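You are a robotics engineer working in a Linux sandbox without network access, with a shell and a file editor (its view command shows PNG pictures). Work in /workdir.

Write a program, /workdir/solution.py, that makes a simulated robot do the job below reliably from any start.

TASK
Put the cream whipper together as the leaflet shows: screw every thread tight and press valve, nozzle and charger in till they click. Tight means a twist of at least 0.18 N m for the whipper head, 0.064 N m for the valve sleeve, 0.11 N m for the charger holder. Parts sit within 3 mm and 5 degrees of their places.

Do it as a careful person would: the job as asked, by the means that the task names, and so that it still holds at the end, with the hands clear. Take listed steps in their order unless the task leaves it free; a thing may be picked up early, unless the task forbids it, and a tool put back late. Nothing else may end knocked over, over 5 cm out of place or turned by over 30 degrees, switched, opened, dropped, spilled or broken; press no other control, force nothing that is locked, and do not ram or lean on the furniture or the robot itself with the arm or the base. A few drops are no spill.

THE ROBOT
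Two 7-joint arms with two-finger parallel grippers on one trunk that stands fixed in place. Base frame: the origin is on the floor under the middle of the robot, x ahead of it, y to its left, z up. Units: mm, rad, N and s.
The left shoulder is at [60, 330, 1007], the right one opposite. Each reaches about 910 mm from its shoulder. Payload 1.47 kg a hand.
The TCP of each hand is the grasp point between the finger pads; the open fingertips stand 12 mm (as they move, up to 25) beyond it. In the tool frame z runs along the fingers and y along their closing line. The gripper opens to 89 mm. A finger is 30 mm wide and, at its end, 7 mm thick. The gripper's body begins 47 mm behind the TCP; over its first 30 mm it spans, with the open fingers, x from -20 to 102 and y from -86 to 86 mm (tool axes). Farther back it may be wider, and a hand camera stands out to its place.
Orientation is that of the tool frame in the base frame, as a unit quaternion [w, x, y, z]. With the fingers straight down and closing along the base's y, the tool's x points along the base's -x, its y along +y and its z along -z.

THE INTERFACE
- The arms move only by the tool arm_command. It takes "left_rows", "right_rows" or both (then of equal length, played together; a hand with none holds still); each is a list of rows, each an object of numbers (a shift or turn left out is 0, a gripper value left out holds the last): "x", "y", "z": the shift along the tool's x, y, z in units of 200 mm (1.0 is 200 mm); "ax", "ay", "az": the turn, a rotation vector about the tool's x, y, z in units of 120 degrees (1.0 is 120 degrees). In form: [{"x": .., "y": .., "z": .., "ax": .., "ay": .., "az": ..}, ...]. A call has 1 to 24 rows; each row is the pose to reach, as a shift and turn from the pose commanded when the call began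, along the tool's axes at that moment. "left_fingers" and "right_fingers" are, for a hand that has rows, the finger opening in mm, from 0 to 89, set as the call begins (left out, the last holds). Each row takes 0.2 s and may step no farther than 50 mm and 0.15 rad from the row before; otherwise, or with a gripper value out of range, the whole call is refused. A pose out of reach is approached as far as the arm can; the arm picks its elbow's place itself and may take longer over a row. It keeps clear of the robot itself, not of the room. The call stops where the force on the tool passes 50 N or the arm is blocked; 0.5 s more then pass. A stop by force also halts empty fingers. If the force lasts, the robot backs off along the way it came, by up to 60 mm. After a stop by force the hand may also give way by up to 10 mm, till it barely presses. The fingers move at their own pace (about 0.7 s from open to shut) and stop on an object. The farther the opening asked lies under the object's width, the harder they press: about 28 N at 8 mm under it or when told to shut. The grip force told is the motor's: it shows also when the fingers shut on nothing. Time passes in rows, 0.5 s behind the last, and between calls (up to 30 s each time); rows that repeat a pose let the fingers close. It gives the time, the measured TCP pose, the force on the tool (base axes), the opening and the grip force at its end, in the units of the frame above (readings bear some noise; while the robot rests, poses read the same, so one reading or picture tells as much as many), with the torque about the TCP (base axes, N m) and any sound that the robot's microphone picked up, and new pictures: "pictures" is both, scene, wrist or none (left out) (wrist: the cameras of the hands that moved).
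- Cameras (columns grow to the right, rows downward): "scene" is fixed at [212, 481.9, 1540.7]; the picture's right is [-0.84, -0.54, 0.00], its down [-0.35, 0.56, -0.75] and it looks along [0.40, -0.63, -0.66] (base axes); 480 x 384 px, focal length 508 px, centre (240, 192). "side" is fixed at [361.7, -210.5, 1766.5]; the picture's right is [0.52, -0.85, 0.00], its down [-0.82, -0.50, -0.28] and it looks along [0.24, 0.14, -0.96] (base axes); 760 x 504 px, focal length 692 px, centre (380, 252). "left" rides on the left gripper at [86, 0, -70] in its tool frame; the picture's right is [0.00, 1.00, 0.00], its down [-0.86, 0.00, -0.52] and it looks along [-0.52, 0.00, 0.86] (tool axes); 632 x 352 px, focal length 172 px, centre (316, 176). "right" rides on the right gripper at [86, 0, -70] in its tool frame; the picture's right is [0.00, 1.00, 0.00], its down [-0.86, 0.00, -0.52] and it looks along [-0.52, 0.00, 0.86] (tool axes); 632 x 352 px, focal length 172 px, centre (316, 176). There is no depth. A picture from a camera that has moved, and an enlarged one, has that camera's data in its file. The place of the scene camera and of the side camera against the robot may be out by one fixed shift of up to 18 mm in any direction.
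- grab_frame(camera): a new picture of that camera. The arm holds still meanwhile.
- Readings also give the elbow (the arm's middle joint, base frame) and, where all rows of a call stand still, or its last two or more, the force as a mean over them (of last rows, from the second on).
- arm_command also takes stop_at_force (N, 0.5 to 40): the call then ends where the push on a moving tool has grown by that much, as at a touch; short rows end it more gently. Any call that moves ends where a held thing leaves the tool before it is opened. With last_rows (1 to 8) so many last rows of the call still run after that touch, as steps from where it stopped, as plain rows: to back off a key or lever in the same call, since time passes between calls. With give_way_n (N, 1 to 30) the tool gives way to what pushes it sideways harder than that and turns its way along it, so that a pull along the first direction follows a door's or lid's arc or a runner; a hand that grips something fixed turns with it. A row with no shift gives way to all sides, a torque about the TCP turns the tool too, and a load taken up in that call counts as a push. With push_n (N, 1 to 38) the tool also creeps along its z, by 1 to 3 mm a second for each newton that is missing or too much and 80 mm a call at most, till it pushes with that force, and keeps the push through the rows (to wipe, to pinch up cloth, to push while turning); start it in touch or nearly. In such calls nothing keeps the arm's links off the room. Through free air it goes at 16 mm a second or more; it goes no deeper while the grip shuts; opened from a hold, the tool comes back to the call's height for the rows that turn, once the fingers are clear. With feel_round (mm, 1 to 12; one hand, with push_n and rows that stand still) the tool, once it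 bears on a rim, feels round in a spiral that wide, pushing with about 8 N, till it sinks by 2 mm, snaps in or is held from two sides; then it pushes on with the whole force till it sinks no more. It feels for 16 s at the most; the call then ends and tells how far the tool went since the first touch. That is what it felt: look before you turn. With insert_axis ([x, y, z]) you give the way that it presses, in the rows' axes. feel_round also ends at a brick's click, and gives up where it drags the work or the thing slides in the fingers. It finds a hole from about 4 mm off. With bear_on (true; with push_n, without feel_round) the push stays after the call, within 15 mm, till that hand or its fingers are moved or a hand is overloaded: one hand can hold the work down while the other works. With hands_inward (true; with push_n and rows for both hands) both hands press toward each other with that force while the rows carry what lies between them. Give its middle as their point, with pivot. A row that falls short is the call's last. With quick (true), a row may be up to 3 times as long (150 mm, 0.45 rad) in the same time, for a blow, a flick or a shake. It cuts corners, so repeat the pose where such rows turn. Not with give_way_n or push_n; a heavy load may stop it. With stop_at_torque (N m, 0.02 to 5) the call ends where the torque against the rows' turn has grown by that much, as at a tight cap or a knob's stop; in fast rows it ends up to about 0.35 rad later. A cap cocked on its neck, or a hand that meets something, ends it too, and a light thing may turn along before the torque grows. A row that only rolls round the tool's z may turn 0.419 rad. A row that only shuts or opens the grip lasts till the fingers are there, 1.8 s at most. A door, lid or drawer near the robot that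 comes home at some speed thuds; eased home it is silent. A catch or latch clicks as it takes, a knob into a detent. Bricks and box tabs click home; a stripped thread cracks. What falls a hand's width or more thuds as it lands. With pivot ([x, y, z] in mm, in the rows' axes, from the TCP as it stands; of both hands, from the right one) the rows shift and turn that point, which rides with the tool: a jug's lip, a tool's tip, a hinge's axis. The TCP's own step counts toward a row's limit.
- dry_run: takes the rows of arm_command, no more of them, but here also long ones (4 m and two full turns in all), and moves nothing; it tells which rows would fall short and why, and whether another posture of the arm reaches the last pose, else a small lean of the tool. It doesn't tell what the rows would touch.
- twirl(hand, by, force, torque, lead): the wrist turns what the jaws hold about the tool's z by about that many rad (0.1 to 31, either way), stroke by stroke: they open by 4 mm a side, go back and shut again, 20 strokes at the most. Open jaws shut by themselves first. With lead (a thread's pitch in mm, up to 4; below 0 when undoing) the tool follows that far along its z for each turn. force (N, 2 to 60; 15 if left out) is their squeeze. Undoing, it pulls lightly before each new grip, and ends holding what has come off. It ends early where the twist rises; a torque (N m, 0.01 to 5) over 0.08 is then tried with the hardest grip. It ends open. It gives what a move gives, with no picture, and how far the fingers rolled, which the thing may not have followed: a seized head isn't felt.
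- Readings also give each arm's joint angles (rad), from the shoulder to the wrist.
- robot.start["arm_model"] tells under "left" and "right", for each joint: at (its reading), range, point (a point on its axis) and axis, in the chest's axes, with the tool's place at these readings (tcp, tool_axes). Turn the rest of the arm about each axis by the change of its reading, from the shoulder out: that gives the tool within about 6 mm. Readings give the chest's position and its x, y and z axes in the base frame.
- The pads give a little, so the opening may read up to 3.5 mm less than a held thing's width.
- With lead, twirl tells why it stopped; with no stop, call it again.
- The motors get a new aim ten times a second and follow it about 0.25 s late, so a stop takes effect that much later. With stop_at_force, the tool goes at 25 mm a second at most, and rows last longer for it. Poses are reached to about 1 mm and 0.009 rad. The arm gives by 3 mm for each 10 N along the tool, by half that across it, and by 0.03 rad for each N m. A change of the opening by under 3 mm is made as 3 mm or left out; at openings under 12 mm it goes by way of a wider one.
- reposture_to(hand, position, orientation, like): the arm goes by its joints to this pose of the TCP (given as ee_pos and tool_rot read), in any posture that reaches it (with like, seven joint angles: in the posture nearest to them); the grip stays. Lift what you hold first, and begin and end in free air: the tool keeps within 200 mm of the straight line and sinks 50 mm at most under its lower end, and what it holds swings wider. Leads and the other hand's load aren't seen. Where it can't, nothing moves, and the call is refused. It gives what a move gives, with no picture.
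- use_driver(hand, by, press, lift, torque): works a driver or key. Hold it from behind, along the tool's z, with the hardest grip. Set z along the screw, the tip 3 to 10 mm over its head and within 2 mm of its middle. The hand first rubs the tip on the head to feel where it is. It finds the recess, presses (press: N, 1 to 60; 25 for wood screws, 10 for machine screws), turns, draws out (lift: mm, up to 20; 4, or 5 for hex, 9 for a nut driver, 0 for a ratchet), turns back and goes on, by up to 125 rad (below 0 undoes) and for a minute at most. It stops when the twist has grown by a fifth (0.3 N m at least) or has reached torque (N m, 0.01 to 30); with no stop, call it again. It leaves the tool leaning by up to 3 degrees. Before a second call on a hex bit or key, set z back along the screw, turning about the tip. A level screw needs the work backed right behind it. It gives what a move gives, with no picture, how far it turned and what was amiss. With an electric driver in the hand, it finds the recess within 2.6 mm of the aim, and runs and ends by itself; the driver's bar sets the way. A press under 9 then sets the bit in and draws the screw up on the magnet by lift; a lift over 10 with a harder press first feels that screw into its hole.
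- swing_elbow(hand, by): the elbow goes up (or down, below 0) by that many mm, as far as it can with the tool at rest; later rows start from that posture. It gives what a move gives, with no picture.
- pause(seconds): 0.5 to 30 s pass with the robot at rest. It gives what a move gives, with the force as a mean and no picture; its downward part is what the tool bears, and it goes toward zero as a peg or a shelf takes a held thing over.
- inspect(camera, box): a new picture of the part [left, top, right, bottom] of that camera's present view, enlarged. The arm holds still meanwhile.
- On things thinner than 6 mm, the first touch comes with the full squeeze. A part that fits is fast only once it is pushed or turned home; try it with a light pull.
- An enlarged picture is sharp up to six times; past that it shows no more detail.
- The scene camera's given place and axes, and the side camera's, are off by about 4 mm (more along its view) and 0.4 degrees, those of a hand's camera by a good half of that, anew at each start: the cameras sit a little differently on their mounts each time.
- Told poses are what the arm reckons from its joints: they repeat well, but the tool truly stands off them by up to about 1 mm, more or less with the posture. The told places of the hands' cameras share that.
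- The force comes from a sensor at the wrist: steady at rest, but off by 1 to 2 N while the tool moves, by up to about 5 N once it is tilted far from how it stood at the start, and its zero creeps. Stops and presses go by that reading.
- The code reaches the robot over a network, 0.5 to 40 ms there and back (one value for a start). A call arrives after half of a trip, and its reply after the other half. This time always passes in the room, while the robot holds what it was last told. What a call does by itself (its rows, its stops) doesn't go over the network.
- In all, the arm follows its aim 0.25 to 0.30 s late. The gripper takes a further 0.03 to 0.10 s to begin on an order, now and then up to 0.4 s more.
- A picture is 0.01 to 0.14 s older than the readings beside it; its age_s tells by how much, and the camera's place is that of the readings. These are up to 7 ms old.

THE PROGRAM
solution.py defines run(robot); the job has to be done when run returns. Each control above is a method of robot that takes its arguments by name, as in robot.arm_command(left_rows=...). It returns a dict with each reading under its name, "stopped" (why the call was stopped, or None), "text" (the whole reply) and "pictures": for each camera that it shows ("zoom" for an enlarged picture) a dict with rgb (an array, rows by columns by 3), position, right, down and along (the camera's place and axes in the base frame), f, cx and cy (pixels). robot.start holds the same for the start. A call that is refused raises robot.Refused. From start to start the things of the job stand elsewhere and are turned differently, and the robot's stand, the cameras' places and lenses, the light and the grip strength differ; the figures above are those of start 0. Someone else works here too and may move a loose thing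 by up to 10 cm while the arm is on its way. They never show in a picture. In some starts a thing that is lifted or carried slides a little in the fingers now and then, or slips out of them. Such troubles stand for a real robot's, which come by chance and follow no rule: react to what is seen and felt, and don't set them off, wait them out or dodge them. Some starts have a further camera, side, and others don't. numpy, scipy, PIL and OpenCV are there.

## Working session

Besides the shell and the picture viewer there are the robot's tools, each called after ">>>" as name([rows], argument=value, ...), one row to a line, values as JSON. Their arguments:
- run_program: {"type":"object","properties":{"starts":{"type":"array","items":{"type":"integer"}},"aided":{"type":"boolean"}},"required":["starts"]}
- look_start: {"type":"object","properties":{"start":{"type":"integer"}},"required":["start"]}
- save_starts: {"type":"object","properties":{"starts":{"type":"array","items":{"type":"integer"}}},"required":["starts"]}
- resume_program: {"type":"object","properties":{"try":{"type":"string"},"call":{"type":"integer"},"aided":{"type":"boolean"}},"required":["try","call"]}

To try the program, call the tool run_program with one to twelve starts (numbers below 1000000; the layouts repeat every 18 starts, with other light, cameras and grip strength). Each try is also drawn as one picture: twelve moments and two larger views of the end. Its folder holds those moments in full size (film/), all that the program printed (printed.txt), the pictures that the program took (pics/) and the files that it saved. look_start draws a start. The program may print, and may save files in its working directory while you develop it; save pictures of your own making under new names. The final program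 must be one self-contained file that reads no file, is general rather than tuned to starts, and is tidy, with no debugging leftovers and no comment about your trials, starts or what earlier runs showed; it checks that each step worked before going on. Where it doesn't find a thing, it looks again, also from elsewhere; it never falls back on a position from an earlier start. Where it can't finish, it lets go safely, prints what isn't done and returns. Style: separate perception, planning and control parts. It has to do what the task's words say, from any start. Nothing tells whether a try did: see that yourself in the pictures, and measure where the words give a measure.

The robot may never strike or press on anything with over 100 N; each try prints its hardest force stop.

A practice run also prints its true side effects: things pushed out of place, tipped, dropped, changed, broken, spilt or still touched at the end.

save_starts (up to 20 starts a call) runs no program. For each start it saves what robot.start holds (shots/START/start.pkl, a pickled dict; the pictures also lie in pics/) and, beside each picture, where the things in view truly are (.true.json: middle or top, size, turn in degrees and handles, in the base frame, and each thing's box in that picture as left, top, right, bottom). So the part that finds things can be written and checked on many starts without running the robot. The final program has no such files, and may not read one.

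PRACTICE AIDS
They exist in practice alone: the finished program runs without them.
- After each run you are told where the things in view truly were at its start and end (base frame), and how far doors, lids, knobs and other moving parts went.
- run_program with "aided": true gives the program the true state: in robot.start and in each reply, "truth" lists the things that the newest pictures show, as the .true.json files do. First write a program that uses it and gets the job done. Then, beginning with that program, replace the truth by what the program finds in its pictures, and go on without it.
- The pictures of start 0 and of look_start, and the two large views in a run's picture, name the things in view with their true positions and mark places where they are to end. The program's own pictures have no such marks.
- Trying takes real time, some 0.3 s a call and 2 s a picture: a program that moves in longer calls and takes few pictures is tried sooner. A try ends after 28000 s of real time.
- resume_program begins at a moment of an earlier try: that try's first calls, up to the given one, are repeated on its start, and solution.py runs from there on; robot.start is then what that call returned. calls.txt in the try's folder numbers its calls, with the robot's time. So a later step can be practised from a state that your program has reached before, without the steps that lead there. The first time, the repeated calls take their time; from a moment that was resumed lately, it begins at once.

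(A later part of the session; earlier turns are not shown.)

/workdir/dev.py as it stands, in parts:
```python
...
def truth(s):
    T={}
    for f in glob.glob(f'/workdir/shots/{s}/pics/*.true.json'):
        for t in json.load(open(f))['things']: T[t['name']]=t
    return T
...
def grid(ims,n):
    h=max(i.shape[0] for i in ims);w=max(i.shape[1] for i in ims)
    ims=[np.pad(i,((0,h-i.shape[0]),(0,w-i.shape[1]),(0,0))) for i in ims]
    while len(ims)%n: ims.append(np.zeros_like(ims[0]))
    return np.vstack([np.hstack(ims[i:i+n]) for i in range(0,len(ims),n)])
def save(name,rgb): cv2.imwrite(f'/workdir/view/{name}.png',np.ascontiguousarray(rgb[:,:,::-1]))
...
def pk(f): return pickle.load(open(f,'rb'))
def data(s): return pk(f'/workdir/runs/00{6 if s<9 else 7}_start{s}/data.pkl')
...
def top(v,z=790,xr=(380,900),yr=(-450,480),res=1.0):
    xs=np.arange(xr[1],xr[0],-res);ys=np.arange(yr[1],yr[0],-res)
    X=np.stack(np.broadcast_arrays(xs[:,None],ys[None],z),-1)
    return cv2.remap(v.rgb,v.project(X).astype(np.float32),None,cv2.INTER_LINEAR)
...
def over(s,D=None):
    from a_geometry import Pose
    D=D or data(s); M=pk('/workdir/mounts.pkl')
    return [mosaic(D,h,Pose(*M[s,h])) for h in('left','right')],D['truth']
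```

```bash
cd /workdir/src; cat e_kinematics.py f_plan.py g_arm.py
```

```text
from d_find import *
# ---8<---
# ============================================================================ planning: arms and obstacles

class Kinematics:
    """One arm's geometry, taken from the robot's arm model."""

    def __init__(self, model, chest):
        self.limits = np.array(model['range'])
        frame, points, axes = Pose(chest.p, chest.R), [], []
        for point, axis, reading in zip(np.array(model['point']), unit(model['axis']), model['at']):
            points.append(frame(point))
            axes.append(frame.R @ axis)
            frame = frame * Pose([0, 0, 0]).turned(turn(-reading * axis), point)
        self.points, self.axes = np.array(points), np.array(axes)
        self.tool = frame * Pose(model['tcp'], np.array(model['tool_axes']).T)
        self.signs = np.sign(self.axes.sum(axis=1))
        self.shoulder = self.points[1]
        self.upper = (self.points[3] - self.points[1])[[0, 2]]
        self.fore = (self.points[5] - self.points[3])[[0, 2]]
        self.offset, _, self.length = (self.tool.p - self.points[5]) * [-1, 1, 1]

    def forward(self, joints):
        """The tool's pose and the places of the seven joints."""
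        frame, points = Pose([0, 0, 0]), []
        for point, axis, angle in zip(self.points, self.axes, joints):
            points.append(frame(point))
            frame = frame * Pose([0, 0, 0]).turned(turn(angle * axis), point)
        return frame * self.tool, np.array(points)

    def _chain(self, pose, spin):
        """Joints for given angles of the last joint, with the elbow straight above the arm."""
        across = np.outer(np.cos(spin), -pose.R[:, 0]) + np.outer(np.sin(spin), pose.R[:, 1])
        wrist = pose.p - self.length * pose.z + self.offset * across - self.shoulder
        a, b = np.linalg.norm(self.upper), np.linalg.norm(self.fore)
        span = np.linalg.norm(wrist, axis=1)
        slope = np.arctan2(np.hypot(wrist[:, 0], wrist[:, 1]), wrist[:, 2])
        rise = np.arccos(np.clip((a * a + span ** 2 - b * b) / (2 * a * span), -1, 1))
        drop = np.arccos(np.clip((b * b + span ** 2 - a * a) / (2 * b * span), -1, 1))
        q1 = np.arctan2(wrist[:, 1], wrist[:, 0])
        q2 = slope - rise - np.arctan2(*self.upper)
        pitch = slope + drop - np.arctan2(*self.fore)
        along = np.stack([np.sin(pitch) * np.cos(q1), np.sin(pitch) * np.sin(q1), np.cos(pitch)], 1)
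        side = np.stack([-np.sin(q1), np.cos(q1), 0 * q1], 1)
        hinge = np.cross(pose.z, across)
        q5 = np.arctan2(-np.sum(hinge * np.cross(side, along), 1), np.sum(hinge * side, 1))
        q6 = np.arctan2(-np.sum(along * across, 1), along @ pose.z)
        joints = np.stack([q1, q2, 0 * q1, pitch - q2, q5, q6, wrap(spin)], 1) * self.signs
        return joints, np.sum(hinge * along, 1), a + b - span

    def inverse(self, pose, slack=4.0, margin=0.04):
        """The elbow-up posture with the least twisted wrist that reaches the pose, or None."""
        spin = np.linspace(-np.pi, np.pi, 49)
        _, miss, _ = self._chain(pose, spin)
        i = np.flatnonzero(miss[:-1] * miss[1:] <= 0)
        if not len(i):
            return None
        roots = spin[i] + (spin[1] - spin[0]) * miss[i] / (miss[i] - miss[i + 1] + 1e-12)
        joints, _, spare = self._chain(pose, roots)
        good = (spare > slack) & (np.abs(joints[:, 5]) > 0.25) & (np.abs(joints[:, 4]) < 2.0)
        good &= np.all((joints > self.limits[:, 0] + margin) & (joints < self.limits[:, 1] - margin), 1)
        return joints[good][np.argmin(np.abs(joints[good, 4]))] if good.any() else None


class Gripper(Shape):
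    """The hand at one opening, with the points and margins by which it is kept clear of things."""

    def __init__(self, opening):
        half, tip = opening / 2, finger_tip(opening)
        knuckle = [np.interp(opening, (0, 20, 40, 89), ends) for ends in ((42, 51, 59, 77), (-43, -48, -53, -75))]
        pieces = [(Block('black', (-22, -54, -90), (22, 54, -47)), 14.0, 3.0),
                  (Block('black', (-38, -53, -160), (38, 53, -90)), 20.0, 4.0),
                  (Block('black', (-58, -15, -125), (-30, 15, -80)), 15.0, 3.0),
                  (Block('black', (60, -22, -104), (110, 22, -67)), 12.0, 2.0),
                  (rod('white', (0, 0, -160), (0, 0, -270), 46.0), 25.0, 6.0)]
        for side in (1, -1):
            pieces += [(Block('black', (-15, side * half, tip - 40), (15, side * (half + 7.5), tip)), 5.0, 0.0),
                       (Block('black', (-8, side * (half + 7), tip - 45), (8, side * (half + 13), tip - 9)), 7.0, 0.0),
                       (rod('black', (0, side * (half + 9), tip - 44), (0, side * knuckle[0], knuckle[1]), 9.0), 9.0, 1.0)]
        super().__init__('gripper', *(solid for solid, _, _ in pieces))
        skins = [solid.surface(spacing) for solid, spacing, _ in pieces]
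        self.skin = np.vstack(skins)
        self.margins = np.concatenate([np.full(len(skin), piece[2]) for skin, piece in zip(skins, pieces)])


@functools.lru_cache(maxsize=None)
def _gripper(opening):
    return Gripper(opening)


def gripper(opening):
    return _gripper(round(min(opening, 89.0)))


LINK_RADIUS = 52.0


def links(kinematics, joints):
    """The arm's line from the shoulder to the wrist."""
    return kinematics.forward(joints)[1][[1, 3, 5]]


def arm_body(kinematics, joints, tool, opening):
    """An arm as an obstacle."""
    line = links(kinematics, joints)
    rods = [rod('white', a - 30.0 * unit(b - a), b + 30.0 * unit(b - a), LINK_RADIUS) for a, b in zip(line, line[1:])]
    return [(gripper(opening), tool), (Shape('arm', *rods), Pose([0, 0, 0]))]


class Room:
    """The table, the things along its back and whatever stands to its left, as one obstacle."""

    hub, span = np.zeros(3), np.inf

    def __init__(self, front, left, back):
        self.front, self.left, self.back = front, left, back
        self.table = Block('wood', (front, -1500, TABLE - 60), (2000, left, TABLE))
        self.beside = Block('white', (front + 70, left + 85, 0), (2000, 2000, 2500))

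    def free_depth(self, points):
        """How far points lie in front of the things at the back."""
        return np.interp(points[..., 1], self.back[:, 1], self.back[:, 0]) - points[..., 0]

    def inset(self, points):
        """How far points lie inside the table's free top, seen from above."""
        return np.min([points[..., 0] - self.front, self.left - points[..., 1], self.free_depth(points)], axis=0)

    def distance(self, points):
        ahead, height = self.free_depth(points), points[..., 2] - TABLE - 20.0
        back = np.maximum(ahead, 0.57 * height + 0.82 * ahead)
        return np.min([self.table.distance(points), self.beside.distance(points), back], axis=0)


def clearance(points, margins, obstacles):
    """The least room between points (last axes) and obstacles, a list of (shape, pose); 30 mm at the most."""
    margins = np.broadcast_to(margins, points.shape[:-1])
    room = np.full(points.shape[:-1], 30.0)
    for shape, pose in obstacles:
        offset = points - pose(shape.hub)
        near = np.einsum('...i,...i', offset, offset) < (shape.span + margins + 30.0) ** 2
        if near.any():
            room[near] = np.minimum(room[near], shape.distance(pose.local(points[near])) - margins[near])
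    return room.min(axis=-1)
from e_kinematics import *
# ---8<---
# ============================================================================ planning: grasps, routes and places

Grasp = namedtuple('Grasp', 'tool opening cost')
Load = namedtuple('Load', 'part held')
GripZone = namedtuple('GripZone', 'height radius depths fitting_offsets other_offsets')
GRIP_ZONES = {
    BOTTLE: GripZone(135.0, 21.0, (16.0, 12.0), (0.0,), ()),
    SEAL: GripZone(7.0, 21.0, (3.5, 2.0), (0.0,), (-6.0, 6.0)),
    HEAD: GripZone(28.0, 28.0, (20.0, 15.0, 11.0), (0.0,), (-6.0, 6.0)),
    VALVE: GripZone(16.0, 6.8, (5.3, 4.2, 3.2), (-11.5, -13.0), (0.0, -6.0, 6.0, 12.0)),
    SLEEVE: GripZone(14.0, 11.0, (9.0, 7.0, 5.0, 3.5), (-11.5, -15.0), (0.0, -6.0, 7.0, 14.0)),
    NOZZLE: GripZone(9.0, 9.0, (7.3, 5.5, 3.8), (-9.0, -12.0), (0.0, -5.0, 6.0, 12.0)),
    CHARGER: GripZone(36.0, 9.0, (7.3, 5.5, 3.8), (0.0, 6.0, -7.0, -14.0), (14.0, 21.0, -21.0)),
    HOLDER: GripZone(37.0, 13.3, (11.0, 8.0, 5.5, 3.8), (-8.0, 0.0, 7.0, -16.0, -23.0), (16.0, 24.0))}
SIDE_GRIP = np.array([[0.0, 0.0, -1.0], [0.0, 1.0, 0.0], [1.0, 0.0, 0.0]])
APPROACH = 45.0


class Planner:
    """Plans for one arm among obstacles."""

    def __init__(self, kinematics, room, obstacles):
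        self.kinematics, self.room = kinematics, room
        self.obstacles = [(room, Pose([0, 0, 0]))] + list(obstacles)

    def gap(self, tools, opening, load=None, also=()):
        """The room around the hand and its load at each of several poses."""
        hand = gripper(opening)
        points, margins = hand.skin, hand.margins
        if load:
            skin = load.held(load.part.skin[::3])
            points, margins = np.vstack([points, skin]), np.r_[margins, np.zeros(len(skin))]
        return clearance(np.array([tool(points) for tool in tools]), margins, self.obstacles + list(also))

    def posture(self, tool, slack=6.0):
        """Joint angles that reach a pose with the arm clear of things, or None."""
        joints = self.kinematics.inverse(tool, slack)
        if joints is None:
            return None
        _, elbow, wrist = links(self.kinematics, joints)
        line = elbow + np.linspace(0, 1, 8)[:, None] * (wrist - elbow)
        return joints if clearance(line, LINK_RADIUS, self.obstacles) > 5.0 else None

    def reaches(self, tool, back=APPROACH):
        """Whether the arm reaches a pose straight from some way behind it."""
        near = self.posture(tool)
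        far = None if near is None else self.posture(tool * Pose([0, 0, -back]))
        return far is not None and np.abs(near - far).max() < 0.6 and abs(near[6]) < 2.98 and near[5] > 0

    # ------------------------------------------------------------------------ grasps

    def grasp_axes(self, part, pose, for_fitting):
        """Tool axes whose closing line crosses the part's axis, each with a cost."""
        down = -UP @ pose.R
        spins = np.arange(0.0, 2 * np.pi, np.radians(7.5)) + azimuth(-down)
        pitches = np.arange(-180.0, 180.0, 7.5)
        if for_fitting:
            pitches = np.array([0, -5, 5, -10, 10, -15, 15, -22] if part in SLENDER else [-90, -97, -83, -105, -75, -68])
        if part not in SLENDER:
            spins, pitches = spins[::2], pitches[np.abs(pitches + 90) < (25 if part is BOTTLE else 46)]
        for pitch in np.radians(pitches):
            for spin in spins:
                R = pose.R @ rot_z(spin) @ SIDE_GRIP @ rot_y(pitch)
                lean, slope = np.arccos(-R[2, 2]), np.abs(np.arcsin(R[2, 1]))
                skew = abs(wrap(2 * pitch if part in SLENDER else 2 * pitch + np.pi)) / 2
                if lean < np.radians(50 if on_end(part, pose) else 36) and slope < np.radians(23):
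                    yield R, 2.0 * lean + 4.0 * slope + 2.0 * skew

    def grasps(self, part, pose, for_fitting, dearest=np.inf):
        """Grasps of a part that are free and within reach, the best first."""
        zone = GRIP_ZONES[part]
        offsets = zone.fitting_offsets + (() if for_fitting else zone.other_offsets)
        offsets = offsets if for_fitting else sorted(offsets, key=abs)
        width, anchor, options = 2 * zone.radius, pose(zone.height * UP), []
        for R, cost in self.grasp_axes(part, pose, for_fitting):
            if self.reaches(Pose(anchor - 18.0 * R[:, 2], R)):
                cost += 0.1 * abs(wrap(azimuth(R[:, 0]) - azimuth(anchor - self.kinematics.shoulder)))
                for (i, offset), (j, depth) in itertools.product(enumerate(offsets), enumerate(zone.depths)):
                    place = anchor - R @ [offset, 0.0, finger_tip(width) - depth]
                    options += [(cost + 0.25 * i + 0.35 * j + extra, place, R, gap, spare)
                                for gap, spare, extra in ((6.5, 2.0, 0.0), (4.0, 1.5, 0.3), (2.5, 0.5, 1.0))]
        blocked = set()
        for cost, place, R, gap, spare in sorted(options, key=lambda option: option[0]):
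            tool, opening = Pose(place, R), width + 2 * gap
            if cost > dearest:
                return
            if id(place) in blocked or self.gap([tool], width)[0] < 1.0:
                blocked.add(id(place))
                continue
            path = [tool * Pose([0, 0, -back]) for back in (0.0, 15.0, APPROACH)]
            if self.gap(path, opening + 2 * spare, also=[(part, pose)]).min() > 1.0 and self.reaches(tool):
                blocked.add(id(place))
                yield Grasp(tool, opening, cost)

    def release(self, load, rest):
        """The tool's pose and opening for laying its load down in a resting pose, or None."""
        width = 2 * GRIP_ZONES[load.part].radius
        tool = rest * load.held.inverse()
        if load.part in SLENDER:
            level = unit(np.cross(rest.z, UP))
            tool = tool.turned(align(tool.R[:, 1], level * np.sign(level @ tool.R[:, 1])), rest.p)
        if tool.z[2] > -0.6 or not self.reaches(tool):
            return None
        for height in (0.7, 3.0, 6.0):
            raised = tool.shifted(height * UP)
            if min(self.gap([raised], opening)[0] for opening in (width, width + 16.0)) > 1.2:
                return Grasp(raised, width + 12.0, height)
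        return None

    # ------------------------------------------------------------------------ looking

    def viewpoint(self, target, sideways, distances=(200.0, 245.0, 300.0, 370.0)):
        """A pose from which the camera sees a point from above and to one side, or None."""
        radial = azimuth(target - self.kinematics.shoulder)
        tries = itertools.product(distances, (1.0, 0.5), (0.15, 0.5, -0.15), (0.3, 0.65), (0.0, 0.9, -0.9))
        for distance, share, short, lean, twist in tries:
            ray = unit(UP + share * sideways * heading(radial + np.pi / 2) - short * heading(radial))
            R = tool_axes(radial + twist, lean)
            tool = Pose(target + distance * ray - R @ CAMERA_MOUNT.p, R)
            seen = (tool * CAMERA_MOUNT).local(target)
            sight = target + np.arange(45.0, distance, 15.0)[:, None] * ray
            if (-0.7 < seen[1] / seen[2] < -0.05 and clearance(sight, 12.0, self.obstacles) > 0
                    and self.gap([tool], 89.0)[0] > 15.0 and self.reaches(tool, 0.0)):
                return tool
        return None

    # ------------------------------------------------------------------------ routes

    def stance(self, tool, joints):
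        """A pose as place, lean and bearing; the bearing counts on from where the wrist can turn."""
        lean = turn_vector(align(-UP, tool.z))
        usual = azimuth(tool.p - self.kinematics.shoulder) - joints[6]
        return np.r_[tool.p, lean, usual + wrap(azimuth(turn(-lean) @ tool.R[:, 0]) - usual)]

    @staticmethod
    def leg(start, end, step):
        """The poses between two stances."""
        span = end - start
        count = int(np.ceil(max(np.linalg.norm(span[:3]) / step, (np.linalg.norm(span[3:6]) + abs(span[6])) / 0.14, 1)))
        stances = start + np.arange(1, count + 1)[:, None] / count * span
        return [Pose(s[:3], turn(s[3:6]) @ tool_axes(s[6])) for s in stances]

    def waypoints(self, start, goal):
        """Stances through which a route may lead."""
        low = min(start[2], goal[2])
        across = np.arange(min(start[1], goal[1]) - 70.0, max(start[1], goal[1]) + 130.0, 75.0)
        places = [start[:2], goal[:2], *itertools.product(self.room.front + np.arange(-40.0, 290.0, 35.0), across)]
        heights = np.unique(np.round([low, low + 45.0, low + 100.0, max(start[2], goal[2]) + 25.0, 1090.0]))
        turns = np.unique(np.round([start[3:], goal[3:], np.r_[0, 0, 0, goal[6]]], 2), axis=0)
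        return np.array([np.r_[place, height, axes] for place in places for height in heights for axes in turns])

    def route(self, tool, joints, goal, opening, load=None):
        """Legs, as pairs of stances, from a pose to a goal; a load is kept low and over the table. None if no way."""
        final = self.kinematics.inverse(goal)
        if final is None:
            return None
        nodes = np.array([self.stance(tool, joints), self.stance(goal, final)])
        margin = min(10.0, *(self.gap([tool, goal], opening, load) - 0.7))

        def is_free(a, b):
            poses = self.leg(a, b, 15.0)
            if self.gap(poses, opening, load).min() < margin:
                return False
            postures = [self.posture(pose, 1.0) for pose in poses[-1::-2]]
            return all(q is not None for q in postures) and np.all(np.abs(np.diff(postures, axis=0)) < 0.9)

        if (not load or abs(goal.p[2] - tool.p[2]) < 40.0) and is_free(*nodes):
            return [nodes]
        vias = self.waypoints(*nodes)
        poses = [self.leg(via, via, 1.0)[0] for via in vias]
        free = np.concatenate([self.gap(poses[i:i + 100], opening, load) for i in range(0, len(poses), 100)]) > margin
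        free &= [keep and self.posture(pose) is not None for keep, pose in zip(free, poses)]
        nodes = np.vstack([nodes, vias[free]])
        span = nodes[:, None] - nodes[None]
        cost = np.linalg.norm(span[..., :3], axis=-1) + 70.0 * np.linalg.norm(span[..., 3:], axis=-1)
        if load:
            risk = 1 + (nodes[:, 2] - nodes[:, 2].min()) / 50.0 + 6.0 * ramp(self.room.inset(nodes), 50.0, 0.0)
            cost *= (risk[:, None] + risk[None]) / 2
        cost += 60.0
        checked = set()
        for _ in range(400):
            distances, before = dijkstra(cost, indices=1, return_predecessors=True)
            if not np.isfinite(distances[0]):
                break
            path = [0]
            while path[-1] != 1:
                path.append(before[path[-1]])
            legs = list(zip(path, path[1:]))
            bad = next(((a, b) for a, b in legs if (a, b) not in checked and not is_free(nodes[a], nodes[b])), None)
            if bad is None:
                return [nodes[[a, b]] for a, b in legs]
            checked.update(legs[:legs.index(bad)])
            cost[bad] = cost[bad[::-1]] = np.inf
        return None


Site = namedtuple('Site', 'place hold body')
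HOLD_APPROACH = 75.0


def hold_pose(place, bearing):
    """The left hand round the bottle's waist, leaning down, with its camera underneath."""
    R = tool_axes(bearing, np.radians(68.0), np.pi)
    return Pose(np.r_[place[:2], TABLE + 89.0] - 13.0 * R[:, 2], R)


def site_at(place, left):
    """The best way for the left arm's planner to steady a bottle at a place, or None."""
    radial = azimuth(place - left.kinematics.shoulder)
    for turned in np.radians([12.0, 18.0, -12.0, 24.0, -18.0]):
        hold = hold_pose(place, radial + turned)
        path = [hold * Pose([0, 0, -back]) for back in (0.0, HOLD_APPROACH, 200.0)]
        postures = [left.posture(tool, 8.0) for tool in path]
        if (all(q is not None and q[5] < 0 for q in postures) and np.ptp([q[6] for q in postures]) < 1.0
                and left.gap(path, 85.0).min() > 2.0):
            return Site(np.r_[place[:2], TABLE], hold, arm_body(left.kinematics, postures[0], hold, 62.0))
    return None


def crowding(site):
    """The room that the bottle, the hand that steadies it and the hand that works on it take up."""
    column = Shape('column', Lathe('steel', [(0, 52), (140, 52)]))
    return site.body + [(gripper(85.0), site.hold * Pose([0, 0, -HOLD_APPROACH])), (column, Pose(site.place))]


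def choose_site(left, parts):
    """Where to build the whipper: well inside the table, to the right, and in the way of few parts."""
    room, best = left.room, (np.inf, None)
    for inset, y in itertools.product(np.arange(85.0, 170.0, 15.0), np.arange(-440.0, -150.0, 15.0)):
        site = site_at(np.array([room.front + inset, y, TABLE]), left)
        if site:
            gaps = np.array([clearance(pose(part.skin), 0.0, crowding(site)) for part, pose in parts])
            cost = 2.0 * np.sum(gaps < 8.0) + np.sum(1 - np.clip(gaps, 0, 30) / 30) + abs(inset - 125.0) / 30.0 + y / 120.0
            best = min(best, (cost, site), key=lambda entry: entry[0])
    return best[1]


def resting_places(part, near, room, board, obstacles):
    """Free level places for a part, on the table or the board, the nearest first; each as a list of turned poses."""
    reach = max(part.length / 2, part.radius) + 12.0
    grid = level_grid((room.front + 150.0, room.left - 420.0), (130.0, 400.0), 20.0, TABLE).reshape(-1, 3)
    beyond_board = np.max(np.abs(board.local(grid)[:, :2]) - BOARD.solids[0].half[:2], axis=1)
    grid[beyond_board < 0, 2] += 10.0
    rings = grid[:, None] + np.vstack([share * reach * circle(reach, 8.0) + height * UP
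                                       for share in (0.0, 0.5, 1.0) for height in (6.0, 30.0)])
    good = (np.abs(beyond_board) > reach) & (room.inset(grid) > reach + 25.0) & (clearance(rings, 0.0, obstacles) > 4.0)
    risk = np.linalg.norm(grid - near, axis=1) + 150.0 * ramp(room.inset(grid), 90.0, 40.0)
    for place in grid[good][np.argsort(risk[good])]:
        yaws = np.radians([90.0, 45.0, 0.0, 135.0, -45.0, -90.0])
        if part in SLENDER:
            axes = [align(UP, heading(yaw)) for yaw in yaws]
            yield [Pose(place + part.radius * UP - R @ part.middle, R) for R in axes]
        else:
            yield [Pose(place, rot_z(yaw - np.pi / 2)) for yaw in yaws]
from c_fit import *
from e_kinematics import *
# ---8<---
class Setback(Exception):
    """A step went wrong in a way that a fresh look and another try may mend."""


class Arm:
    """Moves one arm to absolute poses and takes pictures with its hand camera."""

    def __init__(self, robot, side, readings):
        self.robot, self.side, self.readings = robot, side, readings
        chest = Pose(readings['chest position'], np.array(readings['chest axes']).T)
        self.kinematics = Kinematics(readings['arm_model'][side], chest)
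        self.mount = CAMERA_MOUNT
        self.aim = self.pose

    def reading(self, name):
        return np.array(self.readings[f'{self.side}_{name}'], float)

    @property
    def pose(self):
        return Pose(self.reading('ee_pos'), Rotation.from_quat(np.roll(self.reading('tool_rot'), -1)).as_matrix())

    @property
    def opening(self):
        return float(self.reading('grip_width'))

    def call(self, name, **arguments):
        try:
            reply = getattr(self.robot, name)(**arguments)
        except self.robot.Refused as reason:
            raise Setback(f'{name} was refused: {reason}') from None
        self.readings.update(reply)
        return reply

    def follow(self, poses, fingers=None, **options):
        """Play poses as the rows of one call."""
        rows = []
        for pose in poses:
            step = self.aim.inverse() * pose
            values = np.r_[step.p / 200.0, turn_vector(step.R) / np.radians(120.0)]
            rows.append(dict(zip(('x', 'y', 'z', 'ax', 'ay', 'az'), values.tolist())))
        options[f'{self.side}_rows'] = rows
        if fingers is not None:
            options[f'{self.side}_fingers'] = float(np.clip(fingers, 0.0, 89.0))
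        reply = self.call('arm_command', **options)
        self.aim = poses[-1]
        strayed = np.linalg.norm(self.aim.p - self.pose.p) > 1.8 + 0.4 * np.linalg.norm(self.reading('force'))
        if reply['stopped'] or 'push_n' in options or strayed:
            self.aim = self.pose
        return reply

    def move(self, goal, step=40.0, angle=0.14, fingers=None, **options):
        """Go straight to a pose."""
        start, twist = self.aim, turn_vector(goal.R @ self.aim.R.T)
        count = int(np.ceil(max(np.linalg.norm(goal.p - start.p) / step, np.linalg.norm(twist) / angle, 1.0)))
        poses = [Pose(start.p + k / count * (goal.p - start.p), turn(k / count * twist) @ start.R)
                 for k in range(1, count + 1)]
        for first in range(0, count, 24):
            reply = self.follow(poses[first:first + 24], fingers, **options)
            if reply['stopped']:
                break
        return reply

    def reposture(self, goal):
        joints = self.kinematics.inverse(goal)
        if joints is None:
            raise Setback('a pose is out of reach')
        reply = self.call('reposture_to', hand=self.side, position=goal.p.tolist(), like=joints.tolist(),
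                          orientation=np.roll(Rotation.from_matrix(goal.R).as_quat(), 1).tolist())
        self.aim = self.pose if reply['stopped'] else goal
        return reply

    def grip(self, opening):
        return self.follow([self.aim], opening)

    def picture(self, box):
        return self.call('inspect', camera=self.side, box=[float(edge) for edge in box])['pictures']['zoom']

    def view(self, picture):
        return View(picture, self.pose.p, self.opening, self.mount)

    def look(self, point, zoom):
        """An enlarged picture centred on a point."""
        q = (self.pose * self.mount).local(point)
        half = FRAME_SIZE / zoom / 2
        centre = np.clip(FRAME_SIZE / 2 + FOCAL_LENGTH * q[:2] / max(q[2], 1.0), half, FRAME_SIZE - half)
        return self.view(self.picture(np.r_[centre - half, centre + half]))
```

```bash
cd /workdir; cat dev.py c7.py p0.py xp.py solution.py g.py collect1.py
```

```text
import pickle,json,glob,numpy as np,cv2
def load(s): return pickle.load(open(f'/workdir/shots/{s}/start.pkl','rb'))
def truth(s):
    T={}
    for f in glob.glob(f'/workdir/shots/{s}/pics/*.true.json'):
        for t in json.load(open(f))['things']: T[t['name']]=t
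    return T
def proj(p,X):
    d=np.asarray(X,float)-np.asarray(p['position'])
    z=d@np.asarray(p['along'])
    return np.stack([p['cx']+p['f']*(d@np.asarray(p['right']))/z,p['cy']+p['f']*(d@np.asarray(p['down']))/z],-1)
def ortho(p,z=780,xr=(350,1000),yr=(-500,600),res=2):
    xs=np.arange(xr[1],xr[0],-res);ys=np.arange(yr[1],yr[0],-res)
    X=np.stack(np.broadcast_arrays(xs[:,None],ys[None],z),-1)
    uv=proj(p,X).astype(np.float32)-0.5
    return cv2.remap(p['rgb'],uv[...,0],uv[...,1],cv2.INTER_LINEAR)
def grid(ims,n):
    h=max(i.shape[0] for i in ims);w=max(i.shape[1] for i in ims)
    ims=[np.pad(i,((0,h-i.shape[0]),(0,w-i.shape[1]),(0,0))) for i in ims]
    while len(ims)%n: ims.append(np.zeros_like(ims[0]))
    return np.vstack([np.hstack(ims[i:i+n]) for i in range(0,len(ims),n)])
def save(name,rgb): cv2.imwrite(f'/workdir/view/{name}.png',np.ascontiguousarray(rgb[:,:,::-1]))
def pic(path):
    p=json.load(open(path.replace('.png','.json')))
    p={k:(np.array(v) if isinstance(v,list) else v) for k,v in p.items()}
    p['rgb']=cv2.imread(path)[:,:,::-1].copy();return p
def plane(p,o,ex,ey,xr,yr,res,step=10,lab=True):
    xs=np.arange(xr[0],xr[1],res);ys=np.arange(yr[0],yr[1],res)
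    X=np.asarray(o,float)+xs[None,:,None]*np.asarray(ex)+ys[:,None,None]*np.asarray(ey)
    uv=proj(p,X).astype(np.float32)-0.5
    im=cv2.remap(p['rgb'],uv[...,0],uv[...,1],cv2.INTER_CUBIC)
    im=(255*(im/255.)**0.6).astype(np.uint8);ov=im.copy()
    for x in np.arange(np.ceil(xr[0]/step)*step,xr[1],step):
        u=int(round((x-xr[0])/res));cv2.line(ov,(u,0),(u,im.shape[0]),(0,255,255),1)
        if lab:cv2.putText(im,'%g'%x,(u+1,10),0,0.33,(255,255,0),1)
    for y in np.arange(np.ceil(yr[0]/step)*step,yr[1],step):
        v=int(round((y-yr[0])/res));cv2.line(ov,(0,v),(im.shape[1],v),(0,255,255),1)
        if lab:cv2.putText(im,'%g'%y,(0,v-1),0,0.33,(255,255,0),1)
    return cv2.addWeighted(im,0.75,ov,0.25,0)
def pk(f): return pickle.load(open(f,'rb'))
def data(s): return pk(f'/workdir/runs/00{6 if s<9 else 7}_start{s}/data.pkl')
def mk(p,mount=None,wood=None):
    from c_fit import View,CAMERA_MOUNT
    return View(p,p['tcp'][0],p.get('w',88.8),mount or CAMERA_MOUNT,wood)
def mosaic(D,h,mount=None):
    from c_fit import stitch
    return mk(stitch(D[h+'_full'],D[h+'_tiles']),mount)
def top(v,z=790,xr=(380,900),yr=(-450,480),res=1.0):
    xs=np.arange(xr[1],xr[0],-res);ys=np.arange(yr[1],yr[0],-res)
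    X=np.stack(np.broadcast_arrays(xs[:,None],ys[None],z),-1)
    return cv2.remap(v.rgb,v.project(X).astype(np.float32),None,cv2.INTER_LINEAR)
import sys; sys.path.insert(0,'/workdir/src'); np.set_printoptions(precision=2,suppress=True)

def draw(v,items,centre=None,size=None,out=None,gamma=0.7):
    """items: (shape,pose[,colour])"""
    from c_fit import visible
    k=1 if size is None else out/size
    im=(255*(v.rgb/255.)**gamma).astype(np.uint8); o=np.zeros(2)
    if centre is not None:
        u=v.project(np.asarray(centre,float)); o=u-size/2
        im=cv2.warpAffine(im,np.array([[k,0,-o[0]*k],[0,k,-o[1]*k]]),(out,out),flags=cv2.INTER_CUBIC)
    im=np.ascontiguousarray(im)
    for it in items:
        ol=it[0] if len(it)==1 else visible(it[0].outline(it[1],v.camera.p,2.0),v)
        for u in (v.project(ol.points)-o)*k: cv2.circle(im,(int(round(u[0]*4)),int(round(u[1]*4))),3,it[2] if len(it)>2 else (0,255,0),-1,cv2.LINE_AA,2)
    return im
def txt(im,t,y=11): cv2.putText(im,t,(2,y),0,0.4,(255,255,0),1,cv2.LINE_AA); return im
def over(s,D=None):
    from a_geometry import Pose
    D=D or data(s); M=pk('/workdir/mounts.pkl')
    return [mosaic(D,h,Pose(*M[s,h])) for h in('left','right')],D['truth']
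from dev import *
from d_find import *
import time,sys,pickle
ims=[];OUT={}
for s in map(int,sys.argv[1:]):
    V,T=over(s); t0=time.time()
    front,left=find_table(V)
    allowed=lambda g:(g[...,0]>front)&(g[...,0]<front+290)&(g[...,1]<left)
    centre,half=np.array([front+140,left-330]),np.array([190.,380.]); known=[]; line=''
    for P in (BOTTLE,HEAD,SEAL,HOLDER,CHARGER,SLEEVE,NOZZLE,VALVE):
        f=locate(P,V,centre,half,allowed,known)
        if not f: line+=' %s NONE'%P.name; continue
        p=f[0].pose; c=p(P.middle+([0,9,6] if P is HEAD else 0)); known.append((P,p))
        rival=[g.support for g in f if np.linalg.norm(g.pose(P.middle)-p(P.middle))>10]; flip=[g.support for g in f if g.pose.z@p.z<0 and np.linalg.norm(g.pose(P.middle)-p(P.middle))<10]
        t=T.get(P.name); e=np.linalg.norm(c-t['centre']) if t else -1; dt=np.degrees(angle_between(p.z,UP))-t['tilt'] if t else 0
        line+=' %s %d/%d/%d e%.0f%s'%(P.name[:3],100*f[0].support,100*max(rival+[0]),100*max(flip+[0]),e,' t%.0f'%dt if abs(dt)>5 else '')
        if P is HEAD: line+=' y%.0f'%np.degrees(wrap(azimuth(p.R[:,0])-np.radians(t['yaw'])))
    b=find_board(V,centre,np.array([80.,260.])); back=find_back(V,front,left,known); known.append((BOARD,b.pose))
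    print(s,'%d %d'%(front,left),line,'board %d e%.0f y%.0f'%(100*b.support,np.linalg.norm(b.pose.p[:2]-T['board']['centre'][:2]),np.degrees(azimuth(b.pose.R[:,0]))-T['board']['yaw']-90),'%.0fs'%(time.time()-t0))
    OUT[s]=dict(front=front,left=left,back=back,poses={P.name:(p.p,p.R) for P,p in known})
    v=V[1]; im=draw(v,known)
    for u in v.project(back): cv2.circle(im,tuple(np.round(u).astype(int)),7,(255,0,0),-1)
    for u in v.project(np.r_[level_grid((front,0),(0,600),10,780.)[0],level_grid((650,left),(200,0),10,780.)[:,0]]): cv2.circle(im,tuple(np.round(u).astype(int)),3,(0,0,255),-1)
    ims.append(cv2.resize(im[:650],(316,108),interpolation=cv2.INTER_AREA))
    pickle.dump(OUT[s],open(f'view/scene{s}.pkl','wb'))
save('a',grid(ims,4))
from dev import *
from f_plan import *
import time,sys
S=load(0); chest=Pose(S['chest position'],np.array(S['chest axes']).T)
K={h:Kinematics(S['arm_model'][h],chest) for h in('left','right')}
ORDER=(BOTTLE,SEAL,HEAD)+SLENDER
def scene(s):
    sc=pk(f'view/scene{s}.pkl'); T=data(s)['truth']; P={}
    for p in ORDER:
        q=Pose(*sc['poses'][p.name]); t=T[p.name]; tilt=np.radians(t['tilt'])
        d=heading(azimuth(q.z)); R=align(q.z,UP*np.cos(tilt)+d*np.sin(tilt))@q.R
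        if p is HEAD: R=align(UP,R[:,2])@rot_z(np.radians(t['yaw']))
        c=np.array(t['centre'],float); m=p.middle+([0,9,6] if p is HEAD else 0); q=Pose(c-R@m,R)
        if t['tilt'] in(0,90):
            low=q(p.skin)[:,2].min(); q=q.shifted(UP*((780 if low<785 else 790)-low))
        P[p]=q
    ys=np.arange(-800,500,3.); v=sc['left']-ys
    back=np.c_[sc['front']+np.where(v<220,285,np.where(v<600,298,400)),ys]
    return Room(sc['front'],sc['left'],back),Pose(*sc['poses']['board']),P
if __name__=='__main__':
  for s in map(int,sys.argv[1:]):
    room,board,P=scene(s); t0=time.time()
    site=choose_site(Planner(K['left'],room,[(BOARD,board)]),[(p,q) for p,q in P.items() if p is not BOTTLE])
    line='%d site %s u%d v%d (%.0fs)'%(s,site.place[:2],site.place[0]-room.front,room.left-site.place[1],time.time()-t0)
    for i,p in enumerate(ORDER):
        t0=time.time()
        obs=[(BOARD,board)]+[(a,P[a]) for a in ORDER[i+1:]]; 
        hold=site.body+[(BOTTLE,Pose(site.place))] if i else []
        g=next(Planner(K['right'],room,obs+hold).grasps(p,P[p],True),None)
        crowd=i and clearance(P[p](p.skin),0.,crowding(site))<8
        line+=' | %s %s%s'%(p.name[:3],'%.1f'%g.cost if g else '-','C' if crowd else '')
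        if not g or g.cost>2 or crowd:
            obs=[(BOARD,board)]+[(a,P[a]) for a in ORDER if a is not p]
            for h in K:
                g=next(Planner(K[h],room,obs).grasps(p,P[p],False),None); line+=' %s%s'%(h[0].upper(),'%.1f'%g.cost if g else '-')
        if time.time()-t0>3: line+='(%.0fs)'%(time.time()-t0)
    print(line,flush=True)
import sys; sys.path[:0]=['/workdir','/workdir/src']
from g_arm import *
import dev,pickle
np.set_printoptions(precision=2,suppress=True,linewidth=200)
class X:
    def __init__(s,robot,start):
        s.rd=dict(dev.load(start)); s.rd.update(robot.start); s.robot=robot
        s.R=Arm(robot,'right',s.rd); s.L=Arm(robot,'left',s.rd); s.T={}; s.n=0
    def truth(s):
        r=s.R.call('grab_frame',camera='scene')
        for t in r.get('truth',[]): s.T[t['name'].split()[-1]]=t
        return s.T
    def show(s,tag,r=None,a=None,text=False):
        a=a or s.R
        print(tag,'t',s.rd['t'],a.pose.p,'z',a.pose.z.round(3),'az %.2f'%azimuth(a.pose.R[:,0]),'F',a.reading('force'),'T',a.reading('ft_torque').round(3).tolist(),'w',a.opening,a.reading('grip_force'),'|',r and r['stopped'] and r['stopped'][:150],'|',r and {k:v for k,v in r.items() if k not in('text','pictures','truth','stopped','t') and not k.startswith(('left','right','chest','stop'))})
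        if text: print('   TEXT',r['text'][:1500])
    def pt(s,*names):
        s.truth()
        for n in names:
            t=s.T.get(n); print('  truth',n,t and (t['centre'],t['yaw'],t['tilt'],t['foot_top_z']), t and {k:v for k,v in t.items() if k not in('name','centre','yaw','tilt','foot_top_z','size','box')})
    def shot(s,name,P,z=4,a=None):
        v=(a or s.R).look(P,z); cv2.imwrite(name+'.png',v.rgb[:,:,::-1]); pickle.dump(v,open(name+'.pkl','wb')); return v
def roll(a,t,lead=0): return a*Pose([0,0,lead*t/2/np.pi],rot_z(t))
def V(x,y,z=0.): return np.array([x,y,z],float)
SITE=V(590,-320)
def pick(x,A,c,az,r,xoff=0,floor=780,op=None):
    """c centre of part; the pad's middle lies xoff toward the part's top"""
    Rv=tool_axes(np.radians(az)); p=V(*c[:2])+heading(np.radians(az))*xoff
    g=Pose(p+[0,0,floor+1.5+finger_tip(2*r)],Rv)
    x.show('above',A.reposture(g.shifted([0,0,90])),A)
    A.move(g,fingers=op or 2*r+14); x.show('grip',A.grip(max(0,2*r-10)),A)
    held=A.pose.inverse()*Pose(V(*c[:2],floor+r),align(UP,heading(np.radians(az))))
    held.p[1]=0
    x.show('lift',A.move(g.shifted([0,0,45])),A); return held
def put(x,A,p,az,r,floor):
    g=Pose(p+[0,0,floor+1.5+finger_tip(2*r)],tool_axes(np.radians(az)))
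    A.move(g.shifted([0,0,35])); x.show('down',A.move(g),A); A.grip(2*r+12); A.move(g.shifted([0,0,110]))
def hold(x,b):
    L=x.L; Rl=tool_axes(np.radians(-40),np.radians(68),np.pi); g=Pose(V(*b[:2],871)-13*Rl[:,2],Rl)
    L.grip(80); L.move(g,step=3); x.show('L',L.grip(45),L)
def side_pose(held,target,bearing=80):
    """tool pose that puts the held part's middle at target, axis up"""
    Rt=tool_axes(np.radians(bearing),np.pi/2); Rt=align(Rt@held.z,UP)@Rt
    return Pose(target-Rt@held.p,Rt)
def fetch(x,c,az,r,xoff,floor,target):
    R=x.R; held=pick(x,R,c,az,r,xoff=xoff,floor=floor); R.move(R.aim.shifted([0,0,190]))
    g=side_pose(held,target); x.show('side',R.reposture(g.shifted(V(0,-60,50)))); x.show('over',R.move(g))
def leave(x):
    R=x.R; R.move(R.aim.shifted(-60*R.aim.z+V(0,0,20))); R.move(R.aim.shifted(V(0,0,60)))
def sweep(A,p,b,lean=0.0,b0=None,l0=0.0):
    """interpolate position, bearing (deg, unwrapped) and lean"""
    p0=A.aim.p; n=int(np.ceil(max(np.linalg.norm(p-p0)/40,(abs(np.radians(b-b0))+abs(lean-l0))/0.13,1)))
    P=[Pose(p0+(p-p0)*k/n,tool_axes(np.radians(b0+(b-b0)*k/n),l0+(lean-l0)*k/n)) for k in range(1,n+1)]
    for i in range(0,n,24): r=A.follow(P[i:i+24])
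    return r
def fetch(x,c,az,r,xoff,floor,target,b=80):
    R=x.R; held=pick(x,R,c,az,r,xoff=xoff,floor=floor)
    x.show('w1',sweep(R,V(700,-200,865),az/2,b0=az))
    x.show('w2',sweep(R,V(700,-400,865),0,b0=az/2))
    x.show('w3',sweep(R,V(620,-450,930),b,b0=0))
    g=side_pose(held,target,b); x.show('side',sweep(R,g.p+V(0,-60,20),b,np.pi/2,b0=b)); x.show('over',R.move(g))
import sys; sys.path[:0]=['/workdir']
from xp import *
def run(robot):
    x=X(robot,3); R,L=x.R,x.L
    R.move(R.aim.shifted(-50*R.aim.z),step=10); R.move(Pose(R.aim.p+V(0,-20,90),tool_axes(np.radians(80),np.pi/2)))
    sweep(R,V(600,-400,1090),80,0,b0=80,l0=np.pi/2)
    b=V(589.3,-330.5); top=1009
    sweep(R,b+V(0,0,1070),140,0,b0=80); R.grip(38)
    z=997+finger_tip(26.3)
    R.move(Pose(b+V(0,0,z),R.aim.R),step=10); x.pt('holder','nozzle')
    for k in range(6):
        x.show('grip',R.grip(16))
        P=[roll(R.aim,0.3*i,lead=2) for i in range(1,17)]
        r=R.follow(P,stop_at_torque=0.09); x.show('turn',r); x.pt('holder')
        if r['stopped']:
            for j in range(5):
                r=R.follow([roll(R.aim,0.05*i) for i in (1,2,3,3,3)]); x.show('tight',r)
            x.pt('holder','nozzle','charger','head'); break
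        R.grip(38); a=R.aim
        R.follow([roll(a,-0.4*i) for i in range(1,13)])
        R.move(Pose(b+V(0,0,max(z-1.5*(k+1),994+finger_tip(26.3))),R.aim.R))
    R.grip(45); x.shot('v0',b+V(0,0,1000),4); R.move(R.aim.shifted(V(0,0,60)));x.pt('holder','nozzle','charger','head')
import sys,cv2
from dev import *
d=sys.argv[1]; n=int(sys.argv[2])
ims=[cv2.imread(f'runs/{d}/{k}.png')[:,:,::-1] for k in sys.argv[3:]]
ims=[(255*(i/255.)**0.75).astype(np.uint8) for i in ims]
save('a',grid(ims,n))
import sys; sys.path[:0]=['/workdir','/workdir/src']
from base0 import B,R2q,pickle,time
from e_kinematics import *
np.set_printoptions(precision=3,suppress=True)
def run(robot):
    b=B(robot); s=robot.start
    K={h:Kinematics(s['arm_model'][h],Pose(s['chest position'],np.array(s['chest axes']).T)) for h in('left','right')}
    def go(h,p,R):
        q=K[h].inverse(Pose(p,R))
        if q is None: print('no ik',h,p); return None
        try: return b.call('reposture_to',hand=h,position=[float(v) for v in p],orientation=R2q(R),like=[float(v) for v in q])
        except robot.Refused as e: print('refused',e)
    D={}
    def shot(h,box):
        r=b.call('inspect',camera=h,box=[float(v) for v in box]); p=r['pictures']['zoom']; p['tcp']=b.pose(h); p['w']=b.r[h+'_grip_width']; 
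        for t in r.get('truth',[]): T[t['name'].split()[-1]]=t
        return p
    def at(h,X,z):
        u,v=b.proj(b.cam(h),X); w,hh=316/z,176/z; u=np.clip(u,w,632-w); v=np.clip(v,hh,352-hh); return shot(h,[u-w,v-hh,u+w,v+hh])
    T={}
    go('left',[380,260,1155],tool_axes(0,0.35))
    go('right',[455,-150,1155],tool_axes(0,0.35))
    go('left',[455,130,1155],tool_axes(0,0.35))
    for h in('right','left'):
        z=4.4;w,hh=632/z,352/z
        D[h+'_full']=shot(h,[0,0,632,352])
        D[h+'_tiles']=[shot(h,[316+(i-1.5)*w,j*hh,316+(i-.5)*w,(j+1)*hh]) for j in range(3) for i in range(3)]
        D[h+'_fingers']=[]
        for f in (89,30):
            b.grip(h,f); p,R=b.pose(h)
            D[h+'_fingers']+=[at(h,p+R@[0,sg*f/2,5 if f==89 else 15],4) for sg in ((1,-1) if f==89 else (0,))]
        b.grip(h,89)
    D['truth']=dict(T)
    for h,o in(('right','left'),('left','right')):
        go(o,[330,K[o].shoulder[1],1120],tool_axes(0,0.2))
        n=min(['seal','valve','nozzle'],key=lambda n:np.linalg.norm(np.array(T[n]['centre'])-K[h].shoulder) if n in T else 1e9)
        X=np.array(T[n]['centre']); az=azimuth(X-K[h].shoulder); D[h+'_cal']=[];D[h+'_target']=n
        for bearing,lean,roll,off,dist in [(0,0.4,0,0.4,270),(1.5,0,0,0.4,270),(-1.5,0,0,0.4,270),(-2.6,0,0,0.4,270),(2.6,0,0,0.4,270),(0,0.9,0,0.3,300),(0,0.3,0,0.1,420),(0,0.6,1.2,0.3,300)]:
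            R=tool_axes(az+bearing,lean,roll); ray=R@[-np.sin(off),0,np.cos(off)]
            p=X-ray*dist-R@[86,0,-70]
            if go(h,p,R): D[h+'_cal'].append(at(h,X,6))
    pickle.dump(D,open('data.pkl','wb'))
```

```bash
cd /workdir; cat > /tmp/t.py <<'E'
import sys; sys.path.insert(0,'/workdir')
from dev import *
for s in range(18):
    T=data(s)['truth']; sc=pk(f'view/scene{s}.pkl')
    if s==0:
        for k,t in T.items(): print(k,{a:b for a,b in t.items() if a not in('box',)})
    print(s,'%d %d'%(sc['front'],sc['left']),' | '.join('%s u%.0f v%.0f z%.0f yaw%s'%(k[:5],t['centre'][0]-sc['front'],sc['left']-t['centre'][1],t['centre'][2],t.get('yaw')) for k,t in T.items() if k not in('bottle','seal','head','valve','sleeve','nozzle','charger','holder') and 'centre' in t))
E
python /tmp/t.py
```

```text
bottle {'name': 'whipper bottle', 'centre': [659.0, -172.0, 847.0], 'size': [62.0, 62.0, 135.0], 'yaw': -69.0, 'tilt': 0, 'foot_top_z': [780.0, 915.0]}
seal {'name': 'red seal', 'centre': [489.0, -59.0, 785.0], 'size': [42.0, 42.0, 10.0], 'yaw': 77.0, 'tilt': 0, 'foot_top_z': [780.0, 790.0]}
head {'name': 'whipper head', 'centre': [666.0, -51.0, 802.0], 'size': [57.0, 75.0, 40.0], 'yaw': -10.0, 'tilt': 3, 'foot_top_z': [780.0, 824.0]}
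valve {'name': 'blue valve', 'centre': [707.0, 148.0, 787.0], 'size': [14.0, 14.0, 22.0], 'yaw': 72.0, 'tilt': 90, 'foot_top_z': [779.0, 795.0]}
sleeve {'name': 'valve sleeve', 'centre': [546.0, -48.0, 791.0], 'size': [22.0, 22.0, 36.0], 'yaw': -157.0, 'tilt': 90, 'foot_top_z': [780.0, 802.0]}
nozzle {'name': 'star nozzle', 'centre': [686.0, 213.0, 788.0], 'size': [18.0, 18.0, 36.0], 'yaw': 165.0, 'tilt': 90, 'foot_top_z': [777.0, 800.0]}
charger {'name': 'cream charger', 'centre': [561.0, 47.0, 799.0], 'size': [18.0, 18.0, 65.0], 'yaw': 178.0, 'tilt': 90, 'foot_top_z': [788.0, 809.0]}
holder {'name': 'charger holder', 'centre': [647.0, 53.0, 804.0], 'size': [27.0, 27.0, 75.0], 'yaw': -111.0, 'tilt': 90, 'foot_top_z': [786.0, 822.0]}
board {'name': 'whipper parts board', 'centre': [595.0, 75.0, 794.0], 'size': [210.0, 170.0, 28.0], 'yaw': -90.0, 'tilt': 0, 'foot_top_z': [780.0, 808.0]}
0 448 278 board u147 v203 z794 yaw-90.0
1 499 180 board u149 v214 z794 yaw-91.0
2 398 230 board u146 v205 z794 yaw-90.0 | butto u306 v165 z799 yawNone
3 499 231 board u146 v204 z794 yaw-89.0
4 445 180 board u127 v196 z794 yaw-91.0
5 398 278 board u146 v203 z794 yaw-90.0 | butto u306 v163 z799 yawNone
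6 497 327 board u148 v202 z794 yaw-90.0
7 448 377 board u147 v202 z794 yaw-90.0
8 499 230 board u172 v204 z794 yaw-95.0
9 497 179 board u128 v233 z794 yaw-94.0
10 448 378 board u150 v186 z794 yaw-96.0
11 449 378 board u166 v204 z794 yaw-89.0
12 499 378 board u140 v190 z794 yaw-88.0
13 497 231 board u148 v206 z794 yaw-90.0
14 497 327 board u148 v202 z794 yaw-90.0
15 448 279 board u147 v204 z794 yaw-90.0
16 494 228 board u168 v216 z794 yaw-90.0
17 449 329 board u158 v222 z794 yaw-86.0
```

```bash
cd /workdir; cat > /tmp/t.py <<'E'
import sys; sys.path.insert(0,'/workdir')
from dev import *
for s in range(18):
    T=truth(s); sc=pk(f'view/scene{s}.pkl')
    if s==0:
        for k,t in T.items(): 
            if 'size' not in t or 'scale' in k or 'leaf' in k or 'cup' in k: print(k,{a:b for a,b in t.items() if a not in('box',)})
    print(s,'%d %d'%(sc['front'],sc['left']),' | '.join('%s u%.0f v%.0f z%.0f yaw%s'%(k[:12],t['centre'][0]-sc['front'],sc['left']-t['centre'][1],t['centre'][2],t.get('yaw')) for k,t in T.items() if k.split()[-1] not in('bottle','seal','head','valve','sleeve','nozzle','charger','holder','board') and 'centre' in t))
E
python /tmp/t.py; cat > /tmp/t2.py <<'E'
import sys; sys.path.insert(0,'/workdir')
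from dev import *
from d_find import *
ims=[]
for s in (0,5,9,10,13,16):
    V,T=over(s); sc=pk(f'view/scene{s}.pkl'); f,l=sc['front'],sc['left']
    im=top(V[1],783,(f-20,f+480),(l-850,l+100),1.9)
    ims.append((255*(im/255.)**0.7).astype(np.uint8))
save('a',grid(ims,2))
E
python /tmp/t2.py
```

```text
0 448 278 
1 499 180 
2 398 230 kitchen scal u306 v165 z799 yawNone | kitchen scal u392 v110 z789 yaw-90.0
3 499 231 
4 445 180 
5 398 278 kitchen scal u306 v163 z799 yawNone
6 497 327 
7 448 377 
8 499 230 freezer door u219 v-378 z1265 yawNone
9 497 179 
10 448 378 
11 449 378 kitchen scal u304 v164 z799 yawNone
12 499 378 
13 497 231 
14 497 327 
15 448 279 
16 494 228 
17 449 329 
```

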